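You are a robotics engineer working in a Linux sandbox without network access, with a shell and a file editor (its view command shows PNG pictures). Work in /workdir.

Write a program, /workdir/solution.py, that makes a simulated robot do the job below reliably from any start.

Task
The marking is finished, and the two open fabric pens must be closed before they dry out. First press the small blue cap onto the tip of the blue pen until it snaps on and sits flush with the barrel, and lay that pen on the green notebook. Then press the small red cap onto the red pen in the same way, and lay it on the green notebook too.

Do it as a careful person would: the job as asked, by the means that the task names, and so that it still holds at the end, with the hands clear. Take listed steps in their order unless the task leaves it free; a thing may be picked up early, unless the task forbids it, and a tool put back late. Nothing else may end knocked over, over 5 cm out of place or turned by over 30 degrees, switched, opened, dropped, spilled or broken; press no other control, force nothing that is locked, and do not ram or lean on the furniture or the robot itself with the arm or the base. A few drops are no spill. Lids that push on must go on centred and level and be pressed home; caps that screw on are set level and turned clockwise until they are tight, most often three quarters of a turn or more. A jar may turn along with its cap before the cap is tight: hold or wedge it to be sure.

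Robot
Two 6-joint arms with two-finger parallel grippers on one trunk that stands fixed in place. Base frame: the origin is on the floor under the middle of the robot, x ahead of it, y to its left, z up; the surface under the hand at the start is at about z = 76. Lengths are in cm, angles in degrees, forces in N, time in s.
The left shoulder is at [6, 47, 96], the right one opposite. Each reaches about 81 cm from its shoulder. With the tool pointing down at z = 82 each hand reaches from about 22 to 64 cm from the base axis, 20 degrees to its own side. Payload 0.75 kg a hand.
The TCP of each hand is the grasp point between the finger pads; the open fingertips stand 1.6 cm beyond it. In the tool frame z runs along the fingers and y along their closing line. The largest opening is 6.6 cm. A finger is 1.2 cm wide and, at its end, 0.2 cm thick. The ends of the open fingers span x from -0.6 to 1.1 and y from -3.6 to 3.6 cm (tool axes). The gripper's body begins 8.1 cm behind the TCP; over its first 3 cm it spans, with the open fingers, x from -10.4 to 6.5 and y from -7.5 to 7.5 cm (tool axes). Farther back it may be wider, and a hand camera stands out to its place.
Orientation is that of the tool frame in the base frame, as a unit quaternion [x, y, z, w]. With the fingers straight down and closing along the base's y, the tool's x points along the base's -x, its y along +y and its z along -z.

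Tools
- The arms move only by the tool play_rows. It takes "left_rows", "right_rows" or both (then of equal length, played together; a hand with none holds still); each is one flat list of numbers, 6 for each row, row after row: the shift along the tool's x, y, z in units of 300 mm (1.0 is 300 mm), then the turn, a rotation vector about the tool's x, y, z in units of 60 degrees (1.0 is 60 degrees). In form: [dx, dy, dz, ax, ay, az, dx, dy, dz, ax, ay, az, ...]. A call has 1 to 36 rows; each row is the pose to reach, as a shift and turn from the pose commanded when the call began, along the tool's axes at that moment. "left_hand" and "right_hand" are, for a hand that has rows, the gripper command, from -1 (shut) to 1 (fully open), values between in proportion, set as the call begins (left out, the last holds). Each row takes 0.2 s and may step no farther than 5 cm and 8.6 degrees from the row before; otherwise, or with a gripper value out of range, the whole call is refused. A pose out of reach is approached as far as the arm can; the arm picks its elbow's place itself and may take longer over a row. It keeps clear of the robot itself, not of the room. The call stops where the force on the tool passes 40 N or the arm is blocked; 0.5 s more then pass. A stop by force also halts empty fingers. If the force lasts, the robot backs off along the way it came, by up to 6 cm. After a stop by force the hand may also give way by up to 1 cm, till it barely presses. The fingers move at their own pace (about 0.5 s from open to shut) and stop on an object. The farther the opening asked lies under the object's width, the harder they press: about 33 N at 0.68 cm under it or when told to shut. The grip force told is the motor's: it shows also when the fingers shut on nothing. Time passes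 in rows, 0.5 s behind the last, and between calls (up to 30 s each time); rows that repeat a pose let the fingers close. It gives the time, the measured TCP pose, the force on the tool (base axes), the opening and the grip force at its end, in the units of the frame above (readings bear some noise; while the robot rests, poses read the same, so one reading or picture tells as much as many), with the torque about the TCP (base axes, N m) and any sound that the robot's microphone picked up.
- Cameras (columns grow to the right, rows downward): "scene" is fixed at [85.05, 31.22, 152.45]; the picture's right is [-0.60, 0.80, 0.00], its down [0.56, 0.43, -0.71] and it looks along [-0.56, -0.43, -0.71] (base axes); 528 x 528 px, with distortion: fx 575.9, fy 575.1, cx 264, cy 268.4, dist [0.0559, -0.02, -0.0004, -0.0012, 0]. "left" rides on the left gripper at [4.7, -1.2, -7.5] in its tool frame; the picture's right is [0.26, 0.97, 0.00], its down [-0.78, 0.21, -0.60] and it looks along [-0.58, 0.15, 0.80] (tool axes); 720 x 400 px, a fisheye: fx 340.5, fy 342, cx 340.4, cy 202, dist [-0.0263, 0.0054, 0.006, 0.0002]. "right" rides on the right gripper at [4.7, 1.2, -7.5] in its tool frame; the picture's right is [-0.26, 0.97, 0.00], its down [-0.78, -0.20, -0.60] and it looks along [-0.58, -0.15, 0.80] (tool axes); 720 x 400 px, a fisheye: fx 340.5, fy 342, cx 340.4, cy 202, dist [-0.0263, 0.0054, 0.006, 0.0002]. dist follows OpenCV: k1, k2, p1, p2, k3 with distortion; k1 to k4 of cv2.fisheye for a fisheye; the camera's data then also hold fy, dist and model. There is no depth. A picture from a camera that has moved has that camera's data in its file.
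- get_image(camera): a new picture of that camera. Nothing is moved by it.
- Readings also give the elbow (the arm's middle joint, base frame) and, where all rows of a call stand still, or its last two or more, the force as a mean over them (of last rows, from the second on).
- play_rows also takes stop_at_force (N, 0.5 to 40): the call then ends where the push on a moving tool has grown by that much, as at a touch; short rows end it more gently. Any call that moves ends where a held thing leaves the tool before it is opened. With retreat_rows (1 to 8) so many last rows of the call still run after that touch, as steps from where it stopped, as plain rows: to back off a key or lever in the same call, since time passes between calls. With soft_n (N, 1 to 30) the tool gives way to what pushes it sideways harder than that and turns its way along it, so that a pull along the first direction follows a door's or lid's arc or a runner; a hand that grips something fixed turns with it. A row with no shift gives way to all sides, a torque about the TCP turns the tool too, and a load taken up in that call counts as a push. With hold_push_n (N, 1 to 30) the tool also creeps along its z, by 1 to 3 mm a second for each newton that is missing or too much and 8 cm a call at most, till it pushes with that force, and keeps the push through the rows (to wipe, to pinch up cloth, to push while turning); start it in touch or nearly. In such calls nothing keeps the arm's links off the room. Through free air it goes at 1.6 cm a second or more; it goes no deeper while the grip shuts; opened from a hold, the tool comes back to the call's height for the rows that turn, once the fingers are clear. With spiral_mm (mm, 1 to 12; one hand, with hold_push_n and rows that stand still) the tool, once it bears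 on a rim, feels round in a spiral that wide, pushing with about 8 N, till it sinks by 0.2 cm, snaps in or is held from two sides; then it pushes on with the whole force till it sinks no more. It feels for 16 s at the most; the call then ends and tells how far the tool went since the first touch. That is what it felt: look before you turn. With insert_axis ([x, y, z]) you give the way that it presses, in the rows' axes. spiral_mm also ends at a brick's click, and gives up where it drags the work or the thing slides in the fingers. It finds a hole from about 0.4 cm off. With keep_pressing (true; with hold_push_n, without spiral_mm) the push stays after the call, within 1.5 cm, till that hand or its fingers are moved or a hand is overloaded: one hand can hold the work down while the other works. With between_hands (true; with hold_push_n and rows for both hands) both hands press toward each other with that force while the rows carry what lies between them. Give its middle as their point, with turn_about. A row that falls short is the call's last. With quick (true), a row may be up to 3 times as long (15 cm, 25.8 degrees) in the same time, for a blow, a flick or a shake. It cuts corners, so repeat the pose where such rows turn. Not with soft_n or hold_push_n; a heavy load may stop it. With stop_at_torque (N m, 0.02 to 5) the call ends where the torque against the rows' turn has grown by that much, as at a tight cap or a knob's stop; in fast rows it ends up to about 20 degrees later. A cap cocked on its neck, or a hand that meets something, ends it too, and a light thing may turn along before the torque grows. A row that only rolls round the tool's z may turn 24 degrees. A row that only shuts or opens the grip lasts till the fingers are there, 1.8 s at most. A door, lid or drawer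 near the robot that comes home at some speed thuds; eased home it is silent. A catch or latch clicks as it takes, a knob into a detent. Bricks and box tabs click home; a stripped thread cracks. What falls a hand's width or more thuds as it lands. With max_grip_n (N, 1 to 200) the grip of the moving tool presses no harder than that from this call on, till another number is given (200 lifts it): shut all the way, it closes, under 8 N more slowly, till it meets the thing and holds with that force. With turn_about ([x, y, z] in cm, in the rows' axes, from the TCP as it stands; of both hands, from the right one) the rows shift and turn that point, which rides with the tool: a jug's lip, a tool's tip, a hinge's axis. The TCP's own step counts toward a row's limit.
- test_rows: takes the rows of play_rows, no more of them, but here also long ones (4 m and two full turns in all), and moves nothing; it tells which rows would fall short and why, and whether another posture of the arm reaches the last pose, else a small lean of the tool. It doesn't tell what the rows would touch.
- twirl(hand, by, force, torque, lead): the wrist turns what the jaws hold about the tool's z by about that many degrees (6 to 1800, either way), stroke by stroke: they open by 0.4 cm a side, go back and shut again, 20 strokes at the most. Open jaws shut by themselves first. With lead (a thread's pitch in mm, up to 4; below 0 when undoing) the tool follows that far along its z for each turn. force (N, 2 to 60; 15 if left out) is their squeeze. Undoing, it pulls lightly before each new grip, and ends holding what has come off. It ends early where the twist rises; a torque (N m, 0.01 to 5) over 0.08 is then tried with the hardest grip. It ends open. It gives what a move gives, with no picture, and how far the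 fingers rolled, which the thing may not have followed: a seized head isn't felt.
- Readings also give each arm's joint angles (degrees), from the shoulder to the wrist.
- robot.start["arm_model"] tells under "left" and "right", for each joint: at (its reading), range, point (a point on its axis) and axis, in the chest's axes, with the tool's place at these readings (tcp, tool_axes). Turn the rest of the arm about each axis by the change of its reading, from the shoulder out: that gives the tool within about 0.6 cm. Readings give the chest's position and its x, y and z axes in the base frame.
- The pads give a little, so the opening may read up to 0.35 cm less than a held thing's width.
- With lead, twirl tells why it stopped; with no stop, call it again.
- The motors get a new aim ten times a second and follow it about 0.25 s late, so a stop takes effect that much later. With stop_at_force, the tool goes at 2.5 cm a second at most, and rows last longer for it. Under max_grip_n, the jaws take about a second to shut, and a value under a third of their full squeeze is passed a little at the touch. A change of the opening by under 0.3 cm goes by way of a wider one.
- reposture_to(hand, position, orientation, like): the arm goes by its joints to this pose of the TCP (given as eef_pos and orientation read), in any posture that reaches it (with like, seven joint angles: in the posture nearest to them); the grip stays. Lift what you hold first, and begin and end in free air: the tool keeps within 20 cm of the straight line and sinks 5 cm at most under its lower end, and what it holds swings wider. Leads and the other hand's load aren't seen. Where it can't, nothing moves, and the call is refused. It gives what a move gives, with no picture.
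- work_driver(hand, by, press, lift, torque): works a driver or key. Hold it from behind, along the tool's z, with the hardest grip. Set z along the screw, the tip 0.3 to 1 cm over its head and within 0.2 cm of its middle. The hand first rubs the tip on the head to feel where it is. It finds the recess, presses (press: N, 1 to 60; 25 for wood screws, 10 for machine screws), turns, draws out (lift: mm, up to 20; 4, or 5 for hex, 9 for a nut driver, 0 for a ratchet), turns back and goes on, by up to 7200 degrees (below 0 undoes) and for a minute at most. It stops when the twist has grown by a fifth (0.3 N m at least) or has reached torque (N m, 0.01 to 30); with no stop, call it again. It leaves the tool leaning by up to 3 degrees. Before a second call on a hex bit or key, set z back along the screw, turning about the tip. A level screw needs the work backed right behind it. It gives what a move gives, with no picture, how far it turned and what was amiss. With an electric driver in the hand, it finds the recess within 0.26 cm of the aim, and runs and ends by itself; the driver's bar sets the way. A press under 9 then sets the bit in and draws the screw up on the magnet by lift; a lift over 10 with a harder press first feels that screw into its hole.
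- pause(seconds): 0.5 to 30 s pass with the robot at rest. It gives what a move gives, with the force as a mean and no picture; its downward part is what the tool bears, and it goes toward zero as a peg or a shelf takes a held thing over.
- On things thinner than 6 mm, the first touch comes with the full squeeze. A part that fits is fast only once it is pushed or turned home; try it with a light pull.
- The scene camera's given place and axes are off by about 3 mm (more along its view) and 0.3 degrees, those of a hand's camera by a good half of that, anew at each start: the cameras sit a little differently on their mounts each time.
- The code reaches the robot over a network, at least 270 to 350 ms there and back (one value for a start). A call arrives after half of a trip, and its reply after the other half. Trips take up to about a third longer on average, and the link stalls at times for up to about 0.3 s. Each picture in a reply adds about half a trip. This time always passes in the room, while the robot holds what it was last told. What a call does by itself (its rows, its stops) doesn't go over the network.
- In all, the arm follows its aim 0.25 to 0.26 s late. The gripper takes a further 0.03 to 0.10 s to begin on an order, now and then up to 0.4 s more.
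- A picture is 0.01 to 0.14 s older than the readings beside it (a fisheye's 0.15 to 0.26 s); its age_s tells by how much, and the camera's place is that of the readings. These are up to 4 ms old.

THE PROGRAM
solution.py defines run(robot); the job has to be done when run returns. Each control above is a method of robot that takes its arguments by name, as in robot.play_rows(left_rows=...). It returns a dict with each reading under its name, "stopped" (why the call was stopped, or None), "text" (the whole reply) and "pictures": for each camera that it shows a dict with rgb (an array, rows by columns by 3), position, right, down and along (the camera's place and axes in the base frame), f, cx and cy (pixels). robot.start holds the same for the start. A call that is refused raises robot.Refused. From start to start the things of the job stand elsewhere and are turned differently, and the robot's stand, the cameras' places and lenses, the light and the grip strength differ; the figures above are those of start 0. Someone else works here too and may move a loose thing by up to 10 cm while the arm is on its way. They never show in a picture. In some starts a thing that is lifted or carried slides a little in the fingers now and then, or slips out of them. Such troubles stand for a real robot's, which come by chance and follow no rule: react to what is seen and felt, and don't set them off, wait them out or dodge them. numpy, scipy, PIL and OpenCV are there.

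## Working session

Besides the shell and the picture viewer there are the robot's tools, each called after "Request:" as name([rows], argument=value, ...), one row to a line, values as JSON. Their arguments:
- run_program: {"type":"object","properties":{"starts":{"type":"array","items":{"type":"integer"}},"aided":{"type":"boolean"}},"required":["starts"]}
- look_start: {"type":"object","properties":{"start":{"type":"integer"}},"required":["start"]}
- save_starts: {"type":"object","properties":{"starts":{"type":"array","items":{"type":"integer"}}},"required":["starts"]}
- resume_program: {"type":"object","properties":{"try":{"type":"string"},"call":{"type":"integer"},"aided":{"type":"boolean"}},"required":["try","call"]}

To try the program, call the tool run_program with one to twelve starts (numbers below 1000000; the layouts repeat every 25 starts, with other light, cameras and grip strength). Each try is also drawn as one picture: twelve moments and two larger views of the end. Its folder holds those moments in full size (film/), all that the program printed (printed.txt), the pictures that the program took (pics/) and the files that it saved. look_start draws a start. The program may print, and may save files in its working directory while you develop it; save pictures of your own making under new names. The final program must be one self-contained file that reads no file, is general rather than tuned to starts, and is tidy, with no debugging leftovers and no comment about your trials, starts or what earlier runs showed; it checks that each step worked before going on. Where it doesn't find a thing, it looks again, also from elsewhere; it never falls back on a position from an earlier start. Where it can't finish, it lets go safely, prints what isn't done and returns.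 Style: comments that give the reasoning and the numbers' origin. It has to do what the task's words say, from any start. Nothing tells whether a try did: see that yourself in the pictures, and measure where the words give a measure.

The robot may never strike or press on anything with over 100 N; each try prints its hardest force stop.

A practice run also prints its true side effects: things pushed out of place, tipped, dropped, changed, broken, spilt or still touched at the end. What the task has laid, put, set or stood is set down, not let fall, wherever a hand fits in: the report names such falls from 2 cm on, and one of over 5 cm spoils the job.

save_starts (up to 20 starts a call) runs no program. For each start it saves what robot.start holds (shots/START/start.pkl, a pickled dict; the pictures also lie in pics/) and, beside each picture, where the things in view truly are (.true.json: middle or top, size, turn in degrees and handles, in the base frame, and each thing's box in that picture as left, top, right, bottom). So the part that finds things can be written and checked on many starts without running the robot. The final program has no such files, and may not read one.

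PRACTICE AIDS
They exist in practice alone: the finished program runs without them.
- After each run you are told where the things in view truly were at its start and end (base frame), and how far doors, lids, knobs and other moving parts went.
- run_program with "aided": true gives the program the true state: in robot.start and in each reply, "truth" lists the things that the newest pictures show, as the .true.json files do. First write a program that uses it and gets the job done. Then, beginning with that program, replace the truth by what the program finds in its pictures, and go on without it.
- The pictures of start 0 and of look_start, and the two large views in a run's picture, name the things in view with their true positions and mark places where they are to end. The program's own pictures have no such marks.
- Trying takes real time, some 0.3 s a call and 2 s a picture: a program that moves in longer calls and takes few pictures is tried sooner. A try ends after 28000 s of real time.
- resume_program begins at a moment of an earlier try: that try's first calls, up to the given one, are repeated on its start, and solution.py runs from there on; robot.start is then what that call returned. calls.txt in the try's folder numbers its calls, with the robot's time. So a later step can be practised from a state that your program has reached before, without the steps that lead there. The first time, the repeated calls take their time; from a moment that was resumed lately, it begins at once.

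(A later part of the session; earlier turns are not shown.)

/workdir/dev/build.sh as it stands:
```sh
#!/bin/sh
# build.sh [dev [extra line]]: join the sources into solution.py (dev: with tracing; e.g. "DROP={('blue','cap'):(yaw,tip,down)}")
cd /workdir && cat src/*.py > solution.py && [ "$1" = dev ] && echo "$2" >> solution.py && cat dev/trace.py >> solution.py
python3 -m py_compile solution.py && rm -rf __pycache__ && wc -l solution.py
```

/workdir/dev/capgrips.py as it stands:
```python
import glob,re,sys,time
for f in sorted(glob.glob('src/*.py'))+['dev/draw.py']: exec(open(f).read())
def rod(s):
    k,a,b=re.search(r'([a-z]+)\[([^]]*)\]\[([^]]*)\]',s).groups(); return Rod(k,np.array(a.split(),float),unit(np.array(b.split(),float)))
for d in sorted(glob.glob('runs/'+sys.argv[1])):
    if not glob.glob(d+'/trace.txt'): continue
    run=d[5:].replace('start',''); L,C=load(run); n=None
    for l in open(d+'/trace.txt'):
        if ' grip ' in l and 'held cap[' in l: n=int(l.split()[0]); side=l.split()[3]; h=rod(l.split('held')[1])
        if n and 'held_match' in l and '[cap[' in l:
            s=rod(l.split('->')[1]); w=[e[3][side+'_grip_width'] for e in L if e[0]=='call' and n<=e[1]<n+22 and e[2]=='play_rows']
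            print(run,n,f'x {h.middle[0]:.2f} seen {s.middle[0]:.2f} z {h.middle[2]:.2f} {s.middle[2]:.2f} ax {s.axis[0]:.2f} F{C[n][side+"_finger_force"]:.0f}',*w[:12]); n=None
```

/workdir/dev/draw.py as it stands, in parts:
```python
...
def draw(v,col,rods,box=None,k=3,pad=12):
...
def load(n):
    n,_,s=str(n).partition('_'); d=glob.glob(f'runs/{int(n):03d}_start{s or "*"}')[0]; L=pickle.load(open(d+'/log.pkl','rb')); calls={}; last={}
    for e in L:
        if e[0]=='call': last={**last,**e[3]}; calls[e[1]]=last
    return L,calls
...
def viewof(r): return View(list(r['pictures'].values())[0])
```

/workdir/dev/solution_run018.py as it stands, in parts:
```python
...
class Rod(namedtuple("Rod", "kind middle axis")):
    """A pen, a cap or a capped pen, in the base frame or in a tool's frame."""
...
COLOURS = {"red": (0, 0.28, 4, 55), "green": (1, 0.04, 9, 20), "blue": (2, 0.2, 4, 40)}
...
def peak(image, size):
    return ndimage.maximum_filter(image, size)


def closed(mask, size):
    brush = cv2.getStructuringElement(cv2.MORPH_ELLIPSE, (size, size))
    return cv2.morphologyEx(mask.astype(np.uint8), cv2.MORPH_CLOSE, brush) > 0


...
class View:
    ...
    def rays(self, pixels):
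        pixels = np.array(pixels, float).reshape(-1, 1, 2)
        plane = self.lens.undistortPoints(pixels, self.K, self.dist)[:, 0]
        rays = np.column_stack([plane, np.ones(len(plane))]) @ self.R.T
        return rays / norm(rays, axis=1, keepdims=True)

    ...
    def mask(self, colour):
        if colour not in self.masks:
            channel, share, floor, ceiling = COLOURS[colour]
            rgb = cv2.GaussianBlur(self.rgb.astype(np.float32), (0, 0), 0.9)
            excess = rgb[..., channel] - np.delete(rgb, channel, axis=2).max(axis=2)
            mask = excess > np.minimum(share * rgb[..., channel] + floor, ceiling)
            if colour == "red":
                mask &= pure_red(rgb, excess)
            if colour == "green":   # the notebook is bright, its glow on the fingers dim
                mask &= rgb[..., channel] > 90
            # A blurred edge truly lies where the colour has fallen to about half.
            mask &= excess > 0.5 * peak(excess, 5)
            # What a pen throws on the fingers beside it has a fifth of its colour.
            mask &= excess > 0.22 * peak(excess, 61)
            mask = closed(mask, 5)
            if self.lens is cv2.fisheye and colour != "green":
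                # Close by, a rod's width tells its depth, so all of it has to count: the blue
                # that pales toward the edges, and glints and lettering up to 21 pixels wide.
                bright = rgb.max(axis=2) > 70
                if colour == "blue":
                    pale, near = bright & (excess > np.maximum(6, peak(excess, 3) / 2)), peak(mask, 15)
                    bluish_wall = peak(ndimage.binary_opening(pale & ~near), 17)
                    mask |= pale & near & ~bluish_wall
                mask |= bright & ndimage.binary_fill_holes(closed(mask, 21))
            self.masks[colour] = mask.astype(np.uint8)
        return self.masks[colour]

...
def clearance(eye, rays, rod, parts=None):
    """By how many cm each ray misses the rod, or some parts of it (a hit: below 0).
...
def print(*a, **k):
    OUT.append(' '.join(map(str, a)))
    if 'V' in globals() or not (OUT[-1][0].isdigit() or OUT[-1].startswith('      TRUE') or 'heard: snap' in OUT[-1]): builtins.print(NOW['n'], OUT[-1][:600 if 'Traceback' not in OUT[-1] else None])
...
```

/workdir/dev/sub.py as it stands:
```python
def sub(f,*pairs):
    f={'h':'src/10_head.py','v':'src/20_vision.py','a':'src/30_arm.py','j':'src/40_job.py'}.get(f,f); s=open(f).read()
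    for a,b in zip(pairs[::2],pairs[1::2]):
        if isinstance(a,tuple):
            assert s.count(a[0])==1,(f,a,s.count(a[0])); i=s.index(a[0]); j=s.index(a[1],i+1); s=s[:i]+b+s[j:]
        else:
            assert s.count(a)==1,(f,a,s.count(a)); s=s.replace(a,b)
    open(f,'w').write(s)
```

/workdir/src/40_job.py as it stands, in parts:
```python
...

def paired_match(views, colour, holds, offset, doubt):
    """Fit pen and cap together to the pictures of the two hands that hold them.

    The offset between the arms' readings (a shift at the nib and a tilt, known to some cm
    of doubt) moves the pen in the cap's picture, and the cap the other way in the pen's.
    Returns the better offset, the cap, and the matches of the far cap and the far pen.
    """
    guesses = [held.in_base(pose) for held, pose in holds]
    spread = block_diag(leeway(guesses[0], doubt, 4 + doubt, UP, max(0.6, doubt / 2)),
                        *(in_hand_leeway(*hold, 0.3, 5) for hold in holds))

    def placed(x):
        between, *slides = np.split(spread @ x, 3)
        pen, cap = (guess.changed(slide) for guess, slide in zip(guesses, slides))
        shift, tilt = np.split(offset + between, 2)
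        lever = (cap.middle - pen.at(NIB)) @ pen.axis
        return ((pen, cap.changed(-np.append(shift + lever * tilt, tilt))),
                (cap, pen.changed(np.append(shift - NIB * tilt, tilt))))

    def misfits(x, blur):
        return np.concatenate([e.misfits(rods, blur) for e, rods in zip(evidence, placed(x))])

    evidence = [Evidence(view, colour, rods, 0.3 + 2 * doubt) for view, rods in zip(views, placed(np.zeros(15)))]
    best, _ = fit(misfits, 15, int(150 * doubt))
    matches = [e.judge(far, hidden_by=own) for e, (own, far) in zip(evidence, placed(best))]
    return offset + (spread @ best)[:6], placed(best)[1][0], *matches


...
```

```bash
cd /workdir && cat > /tmp/g.py <<'EOF'
import glob,re,sys,time
for f in sorted(glob.glob('src/*.py'))+['dev/draw.py']: exec(open(f).read())
def exc(v,col):
    ch=COLOURS[col][0]; rgb=cv2.GaussianBlur(v.rgb.astype(np.float32),(0,0),.9); return rgb[...,ch]-np.delete(rgb,ch,axis=2).max(2)
for d in sorted(glob.glob('runs/01[68]*')):
    run=d[5:].replace('start',''); L,C=load(run); out=[]
    ns=[int(l.split()[0])-1 for l in open(d+'/trace.txt') if 'paired_match' in l]+([154] if run=='018_26' else [])
    for n in ns:
        F=[e for e in L if e[0]=='fit' and e[1]==n][0]; v=viewof(C[n]); e=exc(v,F[3]); m=v.mask(F[3])>0
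        yy,xx=np.nonzero(m); ins=clearance(v.eye,v.rays(np.c_[xx,yy]),Rod(*F[2]))<0
        if ins.any(): out.append(f'{n}{F[3][0]}:{np.quantile(e[m][ins],.2):.0f},{np.median(e[m][ins]):.0f}/{np.median(peak(e,161)[m][ins]):.0f}')
    print(run,*out)
EOF
python3 /tmp/g.py
```

```text
016_10 33b:35,67/99 36b:27,51/80 39b:28,55/86 126r:61,140/200 131r:60,125/189 134r:64,115/174
016_14 32b:22,52/93 35b:23,42/74 133r:58,127/201 136r:64,117/197 140r:74,127/196
016_16 32b:28,59/101 36b:25,51/92 123r:74,122/188 126r:64,102/180
016_18 34b:45,65/91 37b:35,59/86 125r:55,113/188 128r:76,138/205
016_19 32b:37,63/96 35b:34,57/83 38b:36,60/86 138r:57,86/149 143r:68,110/178
016_20 48b:36,62/93 51b:23,45/73 142r:58,125/189 145r:53,104/168
016_21 35b:28,58/82 39b:28,48/70 122r:66,130/182 125r:88,128/174
016_22
016_23 41b:29,57/102 45b:33,57/93 134r:59,102/202 137r:66,119/203
016_24
018_20 35b:29,61/97 39b:21,46/81 42b:28,44/78 135r:57,101/169 139r:53,94/169
018_22 39b:39,72/102 43b:36,56/83 137r:13,15/192 148r:12,15/187 217r:11,15/195 228r:12,14/49 231r:62,111/200 235r:56,114/197
018_24 63b:42,62/91 67b:29,50/79 71b:34,59/86 167r:70,121/174 171r:46,93/149 174r:59,99/171 177r:53,99/164 180r:65,119/176
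018_25 33b:29,53/88 37b:34,54/86 127r:62,120/185 131r:64,110/166
018_26 36b:25,43/71 39b:24,41/67 135r:50,94/160 154r:15,16/192
018_27 33b:28,59/97 37b:31,59/85 40b:40,61/89 131r:66,120/201 134r:94,140/205
018_28 48b:24,56/93 51b:26,58/91 142r:58,105/179 146r:57,102/167 151r:60,111/189
018_29 40b:21,47/81 44b:26,47/76 50b:24,45/73 190r:61,117/200 194r:54,114/193 199r:63,115/205 202r:69,115/189
018_30 58b:17,28/50 62b:11,21/44 183r:41,84/143 187r:40,68/125
018_5 56b:16,23/42 60b:11,20/44 64b:14,23/46 181r:42,63/124 187r:38,60/118
```

```bash
cd /workdir && cat > /tmp/e.py <<'EOF'
exec(open('dev/sub.py').read())
sub('v',('''            # What a pen throws on the fingers''','''            mask = closed(mask, 5)'''),
'''            # A pen's glow on the fingers has a fifth of its colour beside it, a twelfth farther off.
            mask &= excess > np.maximum(0.22 * peak(excess, 61), 0.1 * peak(excess, 241))
''')
EOF
python3 /tmp/e.py; python3 dev/t_scene.py 2>&1 | tail -5; dev/build.sh dev
```

```text
shots/33 0.6s ['blue blue fabric pen as pen [-0.06 -1.   -0.  ] 1.00 0.90', 'blue pen cap as cap [ 0.64 -0.76  0.03] 0.99 0.70', 'FALSE red cap [  77.37 -137.99   76.55] 0.92 0.52']
shots/34 0.5s ['blue pen cap as cap [-0.55 -0.83 -0.02] 0.99 0.67']
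shots/37 0.4s ['red red fabric pen as pen [-0.02 -1.    0.02] 1.00 0.91']
shots/38 0.3s ['blue pen cap as cap [-0.83  0.56  0.04] 0.97 0.70']
[0.72 1.   0.93] [1.75 1.   1.  ] [0.11 0.97 0.6 ]
1387 solution.py
```

Request:
run_program(starts=[22,26,10,27,5,31,32,33], aided=true)

```text
start 22: the program ran to its end; ended at 329 s after 204 calls; force stops 0; side effects: none; picture: runs/019_start22/film.png
truly, at the start (base frame, cm): blue fabric pen middle [41.3, 3.7, 76.5], turned -3.0 degrees; notebook middle [51.6, -24.2, 76.7], turned 76.0 degrees; red fabric pen middle [33.3, 3.7, 76.5], turned -3.0 degrees; pen cap middle [37.0, -17.0, 77.7], turned -90.0 degrees; pen cap middle [31.0, -17.0, 77.7], turned -90.0 degrees; pocket welt piece middle [67.0, -22.0, 76.1], its own corners [[58.0, -17.0, 76.0], [58.0, -27.0, 76.0], [76.0, -27.0, 76.1], [76.0, -17.0, 76.0]], 100% lying open; pattern weight middle [59.0, 13.5, 77.5], turned -90.0 degrees
truly, at the end (base frame, cm): blue fabric pen middle [50.9, -21.7, 77.9], turned -120.0 degrees; notebook middle [51.7, -24.2, 76.7], turned 77.0 degrees; red fabric pen middle [49.7, -25.4, 77.9], turned -121.0 degrees; pen cap middle [54.7, -28.4, 78.0], turned -121.0 degrees; pen cap middle [55.9, -24.6, 78.0], turned -120.0 degrees; pattern weight middle [59.0, 13.5, 77.5], turned -90.0 degrees
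202 Both pens are capped and lie on the notebook.

start 26: the program ran to its end; ended at 341 s after 214 calls; force stops 0; side effects: none; picture: runs/019_start26/film.png
truly, at the start (base frame, cm): blue fabric pen middle [41.3, 18.7, 76.5], turned -3.0 degrees; notebook middle [48.3, -4.6, 76.6], turned 173.0 degrees; red fabric pen middle [33.3, 18.7, 76.5], turned -3.0 degrees; pen cap middle [31.0, -2.0, 77.7], turned -90.0 degrees; pattern weight middle [59.0, 28.5, 77.5], turned -90.0 degrees; pen cap middle [37.0, -2.0, 77.7], turned -90.0 degrees; pattern weight middle [66.5, 28.7, 77.5], turned -70.0 degrees; pattern weight middle [74.0, 28.3, 77.5], turned -50.0 degrees; pattern weight middle [81.5, 28.6, 77.5], turned -30.0 degrees
truly, at the end (base frame, cm): blue fabric pen middle [45.5, -5.7, 77.9], turned 6.0 degrees; notebook middle [48.3, -4.6, 76.6], turned 173.0 degrees; red fabric pen middle [50.8, -5.6, 77.9], turned -9.0 degrees; pattern weight middle [59.0, 28.5, 77.5], turned -90.0 degrees; pen cap middle [44.8, 0.1, 77.9], turned 6.0 degrees; pen cap middle [51.7, 0.1, 78.0], turned -10.0 degrees; pattern weight middle [66.5, 28.7, 77.5], turned -70.0 degrees
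78    !! 78 ["left hand out of reach, approached as far as the arm can: row 9 (row 9: the arm can't take that pose from this posture; short by 0.8 cm and 3.0 degrees)"]
107 Trying again: the red pen is not before the left hand.
212 Both pens are capped and lie on the notebook.

start 10: the program ran to its end; ended at 342 s after 205 calls; force stops 1, the hardest at 40 N; side effects: none; picture: runs/019_start10/film.png
truly, at the start (base frame, cm): blue fabric pen middle [46.3, 8.7, 76.5], turned -3.0 degrees; notebook middle [55.6, -20.6, 76.7], turned 98.0 degrees; red fabric pen middle [38.3, 8.7, 76.5], turned -3.0 degrees; pen cap middle [42.0, -12.0, 77.7], turned -90.0 degrees; pen cap middle [36.0, -12.0, 77.7], turned -90.0 degrees; pattern weight middle [64.0, 18.5, 77.5], turned -90.0 degrees; pattern weight middle [71.5, 18.7, 77.5], turned -70.0 degrees; pocket welt piece middle [72.0, -17.0, 76.1], its own corners [[63.0, -12.0, 76.0], [63.0, -22.0, 76.0], [81.0, -22.0, 76.1], [81.0, -12.0, 76.0]], 100% lying open
truly, at the end (base frame, cm): blue fabric pen middle [55.8, -21.7, 77.9], turned -70.0 degrees; notebook middle [55.6, -20.6, 76.7], turned 98.0 degrees; red fabric pen middle [55.0, -17.7, 77.9], turned -70.0 degrees; pen cap middle [61.3, -19.7, 78.0], turned -70.0 degrees; pen cap middle [60.4, -15.6, 78.0], turned -70.0 degrees; pattern weight middle [64.0, 18.5, 77.5], turned -90.0 degrees
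91    !! 91 ['stopped in row 3 (right hand): the force on the tool passed its limit at 40 N (the readings are from after the stop); the commanded pose is now the measured one']
161    !! 161 ["right hand out of reach, approached as far as the arm can: row 12 (row 12: the arm can't take that pose from this posture; short by 1.2 cm and 4.0 degrees)"]
202 Both pens are capped and lie on the notebook.

start 27: the program ran to its end; ended at 332 s after 201 calls; force stops 0; side effects: none; picture: runs/019_start27/film.png
truly, at the start (base frame, cm): blue fabric pen middle [41.3, 13.7, 76.5], turned -3.0 degrees; notebook middle [52.5, -16.3, 76.7], turned 87.0 degrees; red fabric pen middle [33.3, 13.7, 76.5], turned -3.0 degrees; pen cap middle [31.0, -7.0, 77.7], turned -90.0 degrees; pen cap middle [37.0, -7.0, 77.7], turned -90.0 degrees; pattern weight middle [59.0, 23.5, 77.5], turned -90.0 degrees; pattern weight middle [66.5, 23.7, 77.5], turned -70.0 degrees; pocket welt piece middle [67.0, -12.0, 76.1], its own corners [[58.0, -7.0, 76.0], [58.0, -17.0, 76.0], [76.0, -17.0, 76.1], [76.0, -7.0, 76.0]], 100% lying open
truly, at the end (base frame, cm): blue fabric pen middle [51.6, -14.1, 77.9], turned -108.0 degrees; notebook middle [52.4, -16.4, 76.7], turned 87.0 degrees; red fabric pen middle [51.0, -18.6, 77.9], turned -109.0 degrees; pen cap middle [56.5, -20.6, 78.0], turned -109.0 degrees; pen cap middle [57.1, -15.8, 78.0], turned -108.0 degrees; pattern weight middle [59.0, 23.5, 77.5], turned -90.0 degrees; pattern weight middle [66.5, 23.7, 77.5], turned -70.0 degrees
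199 Both pens are capped and lie on the notebook.

start 5: the program ran to its end; ended at 462 s after 269 calls; force stops 0; side effects: none; picture: runs/019_start5/film.png
truly, at the start (base frame, cm): blue fabric pen middle [74.2, -40.7, 76.5], turned -48.0 degrees; notebook middle [63.6, -68.2, 76.7], turned -128.0 degrees; red fabric pen middle [68.6, -35.0, 76.5], turned -48.0 degrees; pen cap middle [52.3, -48.1, 77.7], turned -135.0 degrees; pen cap middle [56.6, -52.3, 77.7], turned -135.0 degrees
truly, at the end (base frame, cm): blue fabric pen middle [61.5, -68.8, 77.9], turned -142.0 degrees; notebook middle [63.5, -68.1, 76.7], turned -128.0 degrees; red fabric pen middle [63.9, -66.0, 77.9], turned -141.0 degrees
105    !! 105 ["left hand out of reach, approached as far as the arm can: row 9 (row 9: the arm can't take that pose from this posture; short by 0.8 cm and 3.0 degrees)"]
266 Both pens are capped and lie on the notebook.

start 31: the program ran to its end; ended at 332 s after 202 calls; force stops 0; side effects: none; picture: runs/019_start31/film.png
truly, at the start (base frame, cm): blue fabric pen middle [41.3, 8.7, 76.5], turned -3.0 degrees; notebook middle [53.5, -19.6, 76.7], turned -101.0 degrees; red fabric pen middle [33.3, 8.7, 76.5], turned -3.0 degrees; pen cap middle [37.0, -12.0, 77.7], turned -90.0 degrees; pen cap middle [31.0, -12.0, 77.7], turned -90.0 degrees; pattern weight middle [59.0, 18.5, 77.5], turned -90.0 degrees; pocket welt piece middle [67.0, -17.0, 76.1], its own corners [[58.0, -12.0, 76.0], [58.0, -22.0, 76.0], [76.0, -22.0, 76.1], [76.0, -12.0, 76.0]], 100% lying open; pattern weight middle [66.5, 18.7, 77.5], turned -70.0 degrees
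truly, at the end (base frame, cm): blue fabric pen middle [52.9, -18.2, 77.9], turned -121.0 degrees; notebook middle [53.4, -19.8, 76.7], turned -101.0 degrees; red fabric pen middle [52.1, -21.8, 77.9], turned -120.0 degrees; pen cap middle [57.1, -24.7, 78.0], turned -121.0 degrees; pen cap middle [57.9, -21.1, 78.0], turned -122.0 degrees; pattern weight middle [59.0, 18.5, 77.5], turned -90.0 degrees; pattern weight middle [66.5, 18.7, 77.5], turned -70.0 degrees
200 Both pens are capped and lie on the notebook.

start 32: the program ran to its end; ended at 363 s after 220 calls; force stops 0; side effects: none; picture: runs/019_start32/film.png
truly, at the start (base frame, cm): blue fabric pen middle [41.3, 13.7, 76.5], turned -3.0 degrees; notebook middle [49.0, -4.9, 76.6], turned 180.0 degrees; red fabric pen middle [33.3, 13.7, 76.5], turned -3.0 degrees; pen cap middle [31.0, -7.0, 77.7], turned -90.0 degrees; pen cap middle [37.0, -7.0, 77.7], turned -90.0 degrees; pattern weight middle [59.0, 23.5, 77.5], turned -90.0 degrees; pattern weight middle [66.5, 23.7, 77.5], turned -70.0 degrees; pocket welt piece middle [67.0, -12.0, 76.1], its own corners [[58.0, -7.0, 76.0], [58.0, -17.0, 76.0], [76.0, -17.0, 76.1], [76.0, -7.0, 76.0]], 100% lying open
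truly, at the end (base frame, cm): blue fabric pen middle [46.2, -5.9, 77.9], turned 17.0 degrees; notebook middle [49.0, -4.9, 76.6], turned 180.0 degrees; red fabric pen middle [50.0, -6.3, 77.9], turned 17.0 degrees; pattern weight middle [59.0, 23.5, 77.5], turned -90.0 degrees; pen cap middle [44.5, -0.3, 77.9], turned 16.0 degrees; pen cap middle [48.2, -0.8, 77.9], turned 15.0 degrees; pattern weight middle [66.5, 23.7, 77.5], turned -70.0 degrees
218 Both pens are capped and lie on the notebook.

start 33: the program ran to its end; ended at 356 s after 215 calls; force stops 0; side effects: none; picture: runs/019_start33/film.png
truly, at the start (base frame, cm): blue fabric pen middle [41.3, 13.7, 76.5], turned -3.0 degrees; notebook middle [50.0, -15.3, 76.7], turned -92.0 degrees; red fabric pen middle [33.3, 13.7, 76.5], turned -3.0 degrees; pen cap middle [31.0, -7.0, 77.7], turned -90.0 degrees; pen cap middle [37.0, -7.0, 77.7], turned -90.0 degrees; pattern weight middle [59.0, 23.5, 77.5], turned -90.0 degrees; pattern weight middle [66.5, 23.7, 77.5], turned -70.0 degrees; pocket welt piece middle [67.0, -12.0, 76.1], its own corners [[58.0, -7.0, 76.0], [58.0, -17.0, 76.0], [76.0, -17.0, 76.1], [76.0, -7.0, 76.0]], 100% lying open
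truly, at the end (base frame, cm): blue fabric pen middle [51.3, -19.1, 77.9], turned -78.0 degrees; notebook middle [50.0, -15.0, 76.7], turned -91.0 degrees; red fabric pen middle [50.7, -15.6, 77.9], turned -77.0 degrees; pen cap middle [56.9, -17.9, 78.0], turned -78.0 degrees; pen cap middle [56.4, -14.3, 78.0], turned -78.0 degrees; pattern weight middle [66.5, 23.7, 77.5], turned -70.0 degrees
213 Both pens are capped and lie on the notebook.
```

```bash
cd /workdir; python3 dev/capgrips.py '019*'; python3 dev/press.py '019*'; grep -H "paired_match" runs/019*/trace.txt | sed 's/runs.019_start//; s/.trace.txt//; s/  */ /g' | cut -c1-200
```

```text
019_10 27 x 0.71 seen 0.68 z 1.48 1.52 ax -0.30 F25 1.18 1.18 1.17 1.17 1.17 1.17 1.17 1.17 1.17 1.17 1.17 1.17
019_10 126 x 0.56 seen 0.54 z 1.42 1.50 ax -0.31 F25 1.17 1.17 1.17 1.17 1.17 1.17 1.17 1.17 1.17 1.17 1.17 1.17
019_22 23 x 0.45 seen 0.48 z 1.43 1.55 ax -0.29 F33 1.16 1.16 1.16 1.16 1.16 1.16 1.16 1.16 1.16 1.16 1.16 1.16
019_22 128 x 0.34 seen 0.35 z 1.46 1.52 ax -0.31 F33 1.16 1.16 1.16 1.16 1.16 1.16 1.16 1.16 1.16 1.16 1.16 1.16
019_26 28 x 0.38 seen 0.34 z 1.38 1.44 ax -0.31 F33 1.15 1.15 1.15 1.15 1.15 1.15 1.15 1.15 1.15 1.15 1.15 1.15
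019_26 133 x 0.56 seen 0.51 z 1.24 1.19 ax -0.33 F33 1.15 1.15 1.15 1.15 1.15 1.15 1.15 1.15 1.15 1.15 1.15 1.15
019_27 26 x 0.40 seen 0.34 z 1.50 1.51 ax -0.31 F29 1.12 1.12 1.12 1.12 1.12 1.12 1.12 1.12 1.12 1.12 1.12 1.12
019_27 126 x 0.66 seen 0.53 z 1.36 1.28 ax -0.31 F30 1.16 1.16 1.16 1.16 1.16 1.16 1.16 1.16 1.16 1.16 1.16 1.16
019_31 30 x 0.63 seen 0.70 z 1.47 1.63 ax -0.31 F22 1.17 1.17 1.17 1.17 1.17 1.17 1.17 1.17 1.17 1.17 1.17 1.17
019_31 130 x 0.56 seen 0.53 z 1.42 1.44 ax -0.32 F22 1.17 1.17 1.17 1.17 1.17 1.17 1.17 1.17 1.17 1.17 1.17 1.17
019_32 25 x 0.49 seen 0.48 z 1.36 1.49 ax -0.30 F25 1.18 1.18 1.18 1.18 1.18 1.18 1.18 1.18 1.18 1.18 1.18 1.18
019_32 132 x 0.75 seen 0.70 z 1.49 1.62 ax -0.30 F25 1.18 1.18 1.18 1.18 1.18 1.18 1.18 1.18 1.18 1.18 1.18 1.18
019_33 31 x 0.46 seen 0.42 z 1.44 1.54 ax -0.29 F33 1.16 1.16 1.16 1.16 1.16 1.16 1.16 1.16 1.16 1.16 1.16 1.16
019_33 130 x 0.59 seen 0.57 z 1.41 1.46 ax -0.31 F33 1.16 1.16 1.16 1.16 1.16 1.16 1.16 1.16 1.16 1.16 1.16 1.16
019_5 44 x 0.36 seen 0.33 z 1.30 1.34 ax -0.30 F33 1.16 1.16 1.16 1.16 1.16 1.16 1.16 1.16 1.16 1.16 1.16
019_5 174 x 0.38 seen 0.37 z 1.37 1.40 ax -0.30 F33 1.16 1.16 1.16 1.16 1.16 1.16 1.16 1.16 1.16 1.16
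019_10 53 snap 2.63/2.1 H [ 0.3  0.3 -2. ] [-0.6  2.2 -0.3] P [ 0.6  0.1 -5.9] [0.1 1.  0.5] F -3.9 3.2 0.91 24.9 [0.08 0.08 0.01] gap 1.29 ang [-2.13 -1.11 -0.28]
019_10 151 snap 2.37/1.9 H [ 0.3  0.3 -1.9] [-0.4  2.1 -0.4] P [ 0.5  0.3 -5.4] [0.4 1.  0.1] F -3.5 1.8 0.9 25.1 [-0. -0. -0.] gap 1.21 ang [-0.2 0.78 -0.02]
019_22 56 snap 2.52/2.3 H [ 0.5  0.5 -2. ] [-0.7  2.3 -0.2] P [ 0.9  0.7 -5.7] [0.4 0.8 0.3] F -3.8 2.9 0.88 32.4 [0.04 0.06 0.01] gap 1.16 ang [-0.93 -0.57 -0.2 ]
019_22 152 snap 2.62/1.9 H [ 0.3  0.3 -1.9] [-0.4  1.9  0.3] P [ 0.7  0.4 -4.9] [0.2 1.  0.4] F -2.6 2.1 0.88 32.7 [-0.07 0.13 -0.01] gap 0.46 ang [-2.81 1.1 -0.48]
019_26 54 snap 2.41/2.0 H [ 0.2  0.3 -1.9] [-0.3  1.9 -0.3] P [ 0.4  0.2 -5.4] [0.3 1.  0.2] F -2.5 1.9 0.89 32.5 [-0.01 0.02 -0. ] gap 1.12 ang [ 1.02 -0.35 0.09]
019_26 162 snap 2.29/2.0 H [ 0.3  0.3 -2.1] [-0.4  2.1 -0.4] P [ 0.5  0.3 -5.6] [ 0.4  0.6 -0.1] F -3.0 0.5 0.89 33.1 [0.01 0.1 0. ] gap 1.20 ang [1.74 0.33 0.23]
019_27 52 snap 2.41/2.2 H [ 0.3  0.4 -2. ] [-0.6  2.1 -0.4] P [ 0.3  0.3 -5.3] [0.1 0.9 0.1] F -4.1 2.8 0.92 29.3 [-0.06 -0.13 -0. ] gap 0.85 ang [1.66 1.26 0.06]
019_27 151 snap 2.19/1.9 H [ 0.4  0.4 -1.7] [-0.5  1.8 -0.6] P [ 0.5  0.3 -4.9] [0.2 1.  0.4] F -2.9 1.9 0.88 29.0 [0.07 0. 0.01] gap 0.95 ang [2.91 1.92 0.27]
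019_31 56 snap 2.42/2.1 H [ 0.2  0.3 -2.1] [-0.1  2.1 -0.6] P [ 0.5  0.1 -5.9] [0.4 1.  0.6] F -4.0 3.0 0.92 21.8 [-0.12 0.05 -0.01] gap 1.44 ang [0.67 0.02 0.06]
019_31 152 snap 2.47/1.8 H [ 0.2  0.2 -1.8] [-0.   1.3 -0.3] P [ 0.2  0.1 -5. ] [0.3 0.8 0.1] F -2.4 1.0 0.92 22.4 [ 0.15 -0.05 0.02] gap 0.75 ang [-0.18 -1.73 0. ]
019_32 55 snap 2.44/1.9 H [ 0.7  0.5 -1.3] [-0.9  1.4 -0.2] P [ 1.   0.6 -4.9] [-0.1  0.2  0.8] F -3.1 16.5 0.9 25.2 [-0.02 0.07 0. ] gap 1.18 ang [-0.21 0.15 -0.02]
019_32 166 snap 2.62/2.1 H [ 0.2  0.3 -2.1] [-0.3  2.3 -0.3] P [ 0.7  0.8 -5.9] [0.1 0.9 0.1] F -4.1 4.4 0.9 25.2 [0.02 0.11 0.02] gap 1.24 ang [-0.67 -0.85 -0.22]
019_33 59 snap 2.23/1.9 H [ 0.5  0.4 -1.8] [-0.8  1.9 -0.8] P [ 0.7  0.3 -5.4] [0.2 1.1 0.4] F -3.0 2.0 0.88 33.1 [0.02 0.07 0. ] gap 1.36 ang [ 0.06 -0.82 0.01]
019_33 160 snap 2.36/1.8 H [ 0.4  0.4 -1.7] [-0.6  1.8 -0.3] P [ 0.5  0.3 -5.4] [0.4 1.  0.1] F -3.5 0.7 0.88 33.4 [ 0.09 -0.03 0.01] gap 1.31 ang [ 0.76 -1.26 0.14]
019_5 79 snap 2.18/3.1 H [ 0.8  0.6 -2.5] [-1.1  2.8 -0.4] P [ 1.   0.6 -5.8] [0.7 1.3 0.7] F 0.2 5.6 0.71 33.3 [-0.1 -0.04 -0.02] gap 1.17 ang [0.69 0.88 0.15]
019_5 215 snap 2.46/2.6 H [ 0.7  0.6 -2.2] [-1.   2.5 -0.6] P [ 1.   0.5 -6.1] [0.4 1.3 0.5] F -0.3 4.4 0.68 33.2 [0.07 0.09 0.02] gap 1.42 ang [ 0.06 -0.02 0.01]
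10:35 64s paired_match 1.40 -> [-1.13 -0.76 -0.39 -0.13 0. -0. ] a0.98 f0.57 a0.98 f0.90 OFF [1.18 0.6 0.16] gap 3.20 ang [ 6.13 -2.01 0.5 ]
10:38 70s paired_match 0.40 -> [-1.27 -0.94 -0.15 -0.12 0.01 -0. ] a0.98 f0.65 a0.99 f0.95 OFF [0.15 0.21 0.02] gap 0.90 ang [-1.02 -0.42 -0.14]
10:41 74s paired_match 0.40 -> [-1.28 -0.98 -0.1 -0.1 0.01 -0. ] a0.99 f0.67 a1.00 f0.95 OFF [0.08 0.08 0.01] gap 1.29 ang [-2.13 -1.11 -0.28]
10:134 231s paired_match 1.40 -> [-1.41 -0.5 -0.86 -0.09 0.02 0. ] a0.98 f0.64 a0.98 f0.98 OFF [1.1 0.28 0.1 ] gap 3.72 ang [ 4.92 -0.83 0.23]
10:137 236s paired_match 0.40 -> [-1.4 -0.54 -0.74 -0.12 0.02 0. ] a0.99 f0.62 a0.98 f0.83 OFF [0.09 0.15 0.01] gap 1.09 ang [-0.39 -0.78 -0.05]
10:140 241s paired_match 0.40 -> [-1.29 -0.57 -0.7 -0.12 0. -0. ] a0.99 f0.61 a0.99 f0.83 OFF [-0. -0. -0.] gap 1.21 ang [-0.2 0.78 -0.02]
22:32 52s paired_match 1.40 -> [-2.17 -1.13 -0.91 -0.18 0.02 0. ] a0.97 f0.38 a0.92 f0.79 OFF [2.41 0.86 0.41] gap 3.70 ang [ 8.03 -3.77 0.86]
22:36 59s paired_match 0.40 -> [-2.26 -0.9 -0.95 -0.16 -0.01 0. ] a0.99 f0.34 a0.98 f0.80 OFF [-0.1 0.16 -0. ] gap 0.69 ang [-3.22 5.43 -0.44]
22:41 68s paired_match 0.40 -> [-2.28 -0.78 -0.94 -0.18 -0.02 0. ] a0.98 f0.42 a0.98 f0.86 OFF [0.15 0.09 0.03] gap 1.27 ang [0.8 1.31 0.2 ]
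22:44 72s paired_match 0.40 -> [-2.28 -0.81 -0.94 -0.18 -0.03 0. ] a0.99 f0.35 a0.99 f0.83 OFF [0.04 0.06 0.01] gap 1.16 ang [-0.93 -0.57 -0.2 ]
22:138 225s paired_match 1.40 -> [-2.2 -1.05 -0.99 -0.2 -0.01 0. ] a0.98 f0.68 a0.96 f0.95 OFF [2.25 0.91 0.44] gap 3.49 ang [9.79 0.45 1.01]
22:142 232s paired_match 0.40 -> [-2.3 -1.1 -0.66 -0.17 -0.01 0. ] a0.99 f0.47 a0.99 f0.86 OFF [-0.07 0.13 -0.01] gap 0.46 ang [-2.81 1.1 -0.48]
26:37 64s paired_match 1.40 -> [-0.3 0.44 -0.82 -0.07 -0.02 -0. ] a0.95 f0.24 a0.99 f0.90 OFF [ 0.4 -1.11 0.03] gap 3.84 ang [ 3.41 -2.31 0.13]
26:40 69s paired_match 0.40 -> [-0.57 0.33 -0.67 -0.08 -0.02 -0. ] a0.98 f0.42 a0.97 f0.80 OFF [0.33 0.39 0.03] gap 0.80 ang [-0.74 -1.2 -0.1 ]
26:43 74s paired_match 0.40 -> [-0.52 0.39 -0.64 -0.1 -0.02 -0. ] a0.97 f0.31 a0.99 f0.82 OFF [-0.01 0.02 -0. ] gap 1.12 ang [ 1.02 -0.35 0.09]
26:141 229s paired_match 1.40 -> [-0.34 0.41 -0.79 -0.01 -0.04 -0. ] a0.89 f0.15 a0.99 f0.76 OFF [ 0.02 -1.25 -0.01] gap 3.50 ang [ 0.32 -1.99 -0.04]
26:144 234s paired_match 1.00 -> [-0.45 0.42 -1.09 -0.04 -0.02 -0. ] a0.96 f0.55 a0.99 f0.99 OFF [0.55 0.77 0.03] gap 3.28 ang [-0.14 -2.31 -0.06]
26:148 241s paired_match 0.40 -> [-0.6 0.55 -0.85 -0.08 -0.02 -0. ] a0.98 f0.48 a0.99 f0.79 OFF [0.08 0.08 0.01] gap 0.98 ang [4.26 2.23 0.24]
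26:151 246s paired_match 0.40 -> [-0.56 0.47 -0.81 -0.12 -0.07 -0. ] a0.96 f0.36 a0.99 f0.83 OFF [0.01 0.1 0. ] gap 1.20 ang [1.74 0.33 0.23]
27:35 58s paired_match 1.40 -> [ 1.5 -0.34 -0.49 -0. 0.07 0. ] a0.00 f0.00 a0.99 f0.80 OFF [-1.95 0.18 -0.01] gap 3.76 ang [-1.98 -5.69 -0.02]
27:38 64s paired_match 1.00 -> [ 1.4 -0.2 -0.76 -0.07 0.05 0. ] a0.97 f0.68 a0.99 f0.98 OFF [0.6 0.68 0.02] gap 3.09 ang [3.13 1.61 0.02]
27:41 69s paired_match 0.40 -> [ 1.42 -0.16 -0.4 -0.07 0.02 -0. ] a0.99 f0.59 a0.99 f0.79 OFF [-0.06 -0.13 -0. ] gap 0.85 ang [1.66 1.26 0.06]
27:135 225s paired_match 1.40 -> [ 1.27 -0.12 -0.6 0.02 0.08 0. ] a0.00 f0.00 a0.99 f0.82 OFF [-1.75 -0.26 0.04] gap 4.15 ang [-3.59 -8.51 0.01]
27:138 231s paired_match 1.00 -> [ 1.33 0.03 -1.04 -0.09 0.04 0. ] a0.97 f0.65 a0.98 f0.96 OFF [0.68 0.63 0.04] gap 3.30 ang [ 6.28 4.12 -0.07]
27:141 236s paired_match 0.40 -> [ 1.3 0.12 -0.8 -0.13 0.01 -0. ] a0.99 f0.60 a0.99 f0.77 OFF [0.07 0. 0.01] gap 0.95 ang [2.91 1.92 0.27]
31:38 70s paired_match 1.40 -> [-0.84 -0.76 0.17 -0.1 0.04 -0. ] a0.98 f0.58 a0.97 f0.98 OFF [0.78 0.63 0.07] gap 2.44 ang [ 4.64 -1.64 0.23]
31:41 75s paired_match 0.40 -> [-0.96 -0.76 0.54 -0.09 0.05 0. ] a0.99 f0.60 a0.99 f0.98 OFF [0.2 0.1 0.01] gap 0.95 ang [-1.1 -1.99 -0.09]
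31:44 80s paired_match 0.40 -> [-0.96 -0.72 0.36 -0.11 0.06 -0. ] a0.99 f0.55 a0.99 f0.93 OFF [-0.12 0.05 -0.01] gap 1.44 ang [0.67 0.02 0.06]
31:139 234s paired_match 1.40 -> [-0.99 -0.38 -0.28 -0.09 0.04 0. ] a0.98 f0.57 a0.99 f0.98 OFF [0.85 0.16 0.07] gap 3.16 ang [ 4.1 -2.05 0.17]
31:142 239s paired_match 0.40 -> [-1.16 -0.23 0.06 -0.11 0.07 0. ] a0.97 f0.58 a0.99 f0.84 OFF [ 0.15 -0.05 0.02] gap 0.75 ang [-0.18 -1.73 0. ]
32:34 60s paired_match 1.40 -> [-1.31 -0.2 -1.16 -0.12 -0.03 -0. ] a0.94 f0.41 a0.94 f0.91 OFF [ 1.72 -0.23 0.25] gap 3.81 ang [ 7.14 -2.03 0.54]
32:39 70s paired_match 0.40 -> [-1.54 -0.08 -1.04 -0.13 -0.05 -0. ] a0.99 f0.46 a0.99 f0.78 OFF [0.14 0.26 0.04] gap 0.85 ang [-2.13 1.65 -0.24]
32:44 79s paired_match 0.40 -> [-1.55 -0.09 -1.09 -0.14 -0.06 -0. ] a0.96 f0.39 a0.97 f0.80 OFF [-0.02 0.07 0. ] gap 1.18 ang [-0.21 0.15 -0.02]
32:141 235s paired_match 1.40 -> [-1.4 -0.17 -1.09 -0.09 -0.05 -0. ] a0.98 f0.56 a0.98 f0.98 OFF [1.21 0.12 0.11] gap 3.34 ang [2.08 0.71 0.2 ]
32:145 243s paired_match 0.40 -> [-1.51 -0.08 -1.12 -0.12 -0.06 -0. ] a0.99 f0.52 a0.98 f0.85 OFF [0.23 0.11 0.04] gap 1.04 ang [0.76 1.29 0.21]
32:150 252s paired_match 0.40 -> [-1.53 -0.04 -1.16 -0.15 -0.07 -0. ] a0.99 f0.52 a0.98 f0.86 OFF [0.15 0.09 0.03] gap 1.34 ang [1.18 0.4 0.2 ]
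32:154 260s paired_match 0.40 -> [-1.59 0.03 -1.1 -0.16 -0.08 -0. ] a0.97 f0.45 a0.98 f0.86 OFF [0.02 0.11 0.02] gap 1.24 ang [-0.67 -0.85 -0.22]
33:39 74s paired_match 1.40 -> [-1.51 0.7 -0.2 -0.13 0.06 -0. ] a0.97 f0.47 a0.98 f0.99 OFF [ 1.45 -0.76 0.21] gap 2.71 ang [ 5.36 -4.28 0.4 ]
33:45 86s paired_match 0.40 -> [-1.62 1.04 0.11 -0.15 0.05 -0. ] a0.98 f0.49 a0.99 f0.86 OFF [ 0.14 -0.46 0.03] gap 0.93 ang [1.04 0.65 0.12]
33:48 91s paired_match 0.40 -> [-1.61 1.21 0.01 -0.18 0.04 -0. ] a0.98 f0.47 a0.99 f0.83 OFF [0.02 0.07 0. ] gap 1.36 ang [ 0.06 -0.82 0.01]
33:139 236s paired_match 1.40 -> [-1.59 0.75 -0.09 -0.12 0.09 0. ] a0.98 f0.47 a0.99 f0.99 OFF [ 1.22 -0.93 0.17] gap 2.73 ang [ 4.93 -5.26 0.32]
33:146 250s paired_match 0.40 -> [-1.72 1.18 0.04 -0.15 0.09 0. ] a0.98 f0.52 a0.98 f0.90 OFF [ 0.17 -0.22 0.03] gap 1.11 ang [1.15 0.45 0.11]
33:149 255s paired_match 0.40 -> [-1.68 1.3 0.02 -0.18 0.08 0. ] a0.99 f0.52 a0.98 f0.85 OFF [ 0.09 -0.03 0.01] gap 1.31 ang [ 0.76 -1.26 0.14]
5:53 100s paired_match 1.40 -> [ 1.21 1.01 0.32 -0.08 -0.06 0. ] a0.00 f0.00 a0.98 f0.56 OFF [-1.11 -1.62 -0.16] gap 2.49 ang [ 3.05 -0.77 0.19]
5:56 105s paired_match 1.00 -> [ 2.75 1.92 -0.18 -0.02 -0.07 0. ] a0.00 f0.00 a0.97 f0.71 OFF [-1.34 -0.6 -0.07] gap 3.98 ang [-2.43 -0.12 -0.16]
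5:59 110s paired_match 1.00 -> [ 3.04 2.5 -1.18 -0.09 -0.03 -0. ] a0.98 f0.43 a0.99 f0.85 OFF [ 0.35 -0.15 0.04] gap 3.96 ang [3.73 0.22 0.27]
5:63 117s paired_match 0.40 -> [ 2.88 2.42 -1. -0.14 -0.06 -0. ] a0.99 f0.51 a0.98 f0.69 OFF [0.2 0.12 0.03] gap 0.88 ang [1.51 1.15 0.23]
5:66 122s paired_match 0.40 -> [ 2.95 2.46 -0.9 -0.16 -0.07 -0. ] a0.94 f0.37 a0.98 f0.71 OFF [-0.1 -0.04 -0.02] gap 1.17 ang [0.69 0.88 0.15]
5:183 322s paired_match 1.40 -> [ 1.22 0.73 0.15 -0.11 -0.06 -0. ] a0.00 f0.00 a0.97 f0.60 OFF [-1.1 -1.12 -0.2 ] gap 2.64 ang [5.19 2.89 0.51]
5:186 327s paired_match 1.00 -> [ 2.9 1.85 -0.03 -0.07 -0.04 -0. ] a0.00 f0.00 a0.97 f0.68 OFF [-1.42 -0.81 -0.14] gap 3.51 ang [-1.84 -1.97 -0.26]
5:189 332s paired_match 1.00 -> [ 3.3 2.41 -1.14 -0.1 0.01 -0. ] a0.98 f0.59 a0.97 f0.96 OFF [ 0.23 -0.22 0.03] gap 4.51 ang [ 1.87 -1.21 0.2 ]
5:192 337s paired_match 0.40 -> [ 2.92 2.31 -0.63 -0.09 0.03 -0. ] a0.98 f0.61 a0.98 f0.75 OFF [0.27 0.36 0.02] gap 0.26 ang [-2.74 -0.89 -0.32]
5:195 342s paired_match 0.40 -> [ 3.05 2.33 -0.86 -0.13 -0. -0. ] a0.99 f0.41 a0.99 f0.74 OFF [-0.08 -0.11 -0.01] gap 1.61 ang [3.95 3.29 0.37]
5:198 347s paired_match 0.40 -> [ 2.98 2.35 -0.72 -0.16 -0.02 -0. ] a0.99 f0.56 a0.98 f0.85 OFF [0.14 0.16 0.03] gap 1.11 ang [0.32 0.62 0.07]
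5:202 354s paired_match 0.40 -> [ 3.03 2.36 -0.77 -0.16 -0.03 -0. ] a0.98 f0.53 a0.98 f0.90 OFF [0.07 0.09 0.02] gap 1.42 ang [ 0.06 -0.02 0.01]
```

View /workdir/runs/019_start10/film.png

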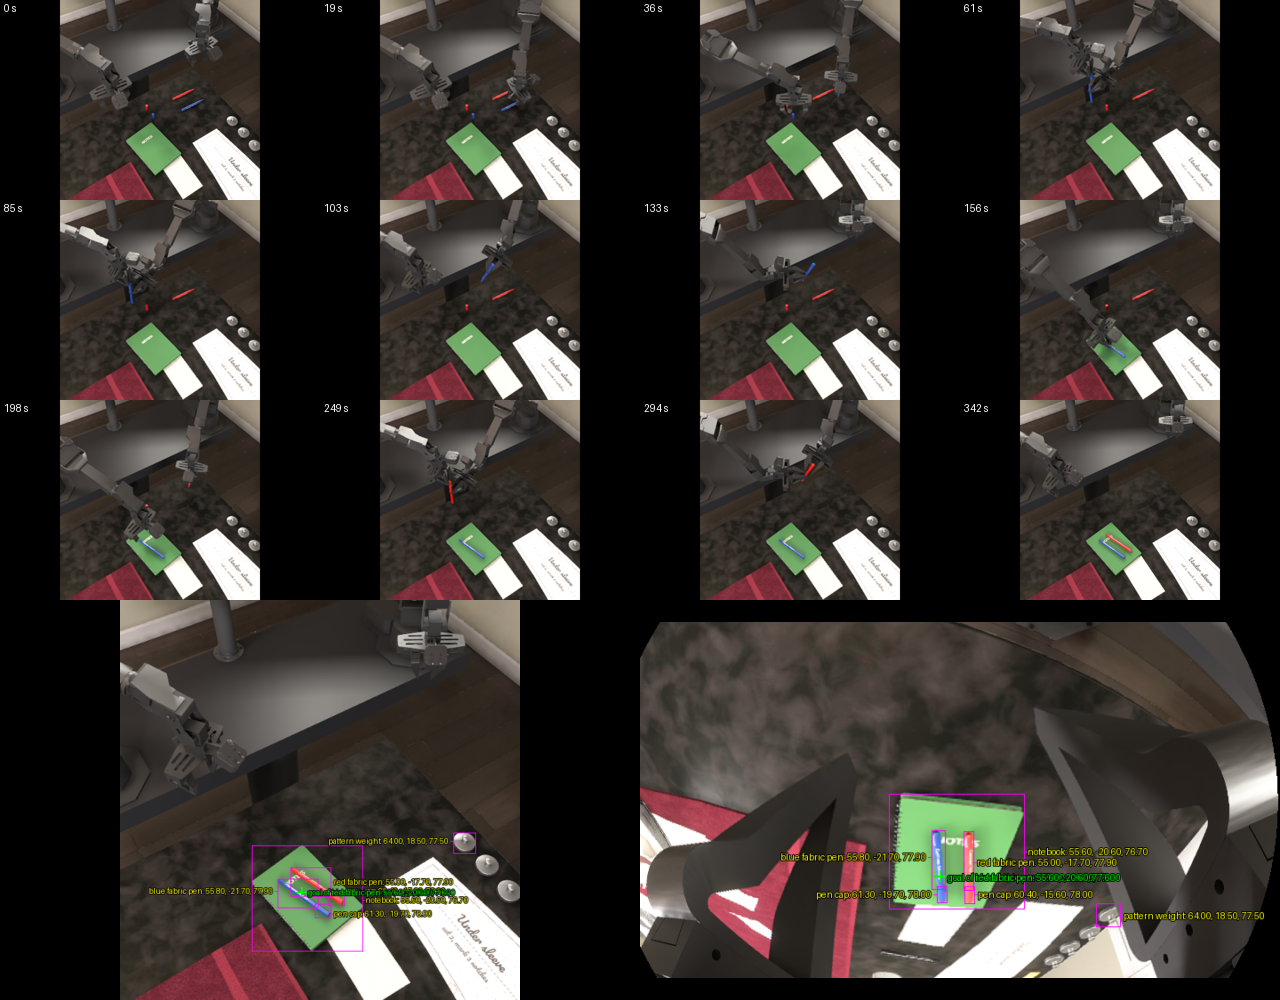

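```bash
cd /workdir && cp solution.py dev/solution_run019.py && dev/build.sh dev "DROP={('blue','cap'):(100,-40,1),('red','cap'):(-100,30,1)}"
```

```text
1387 solution.py
```

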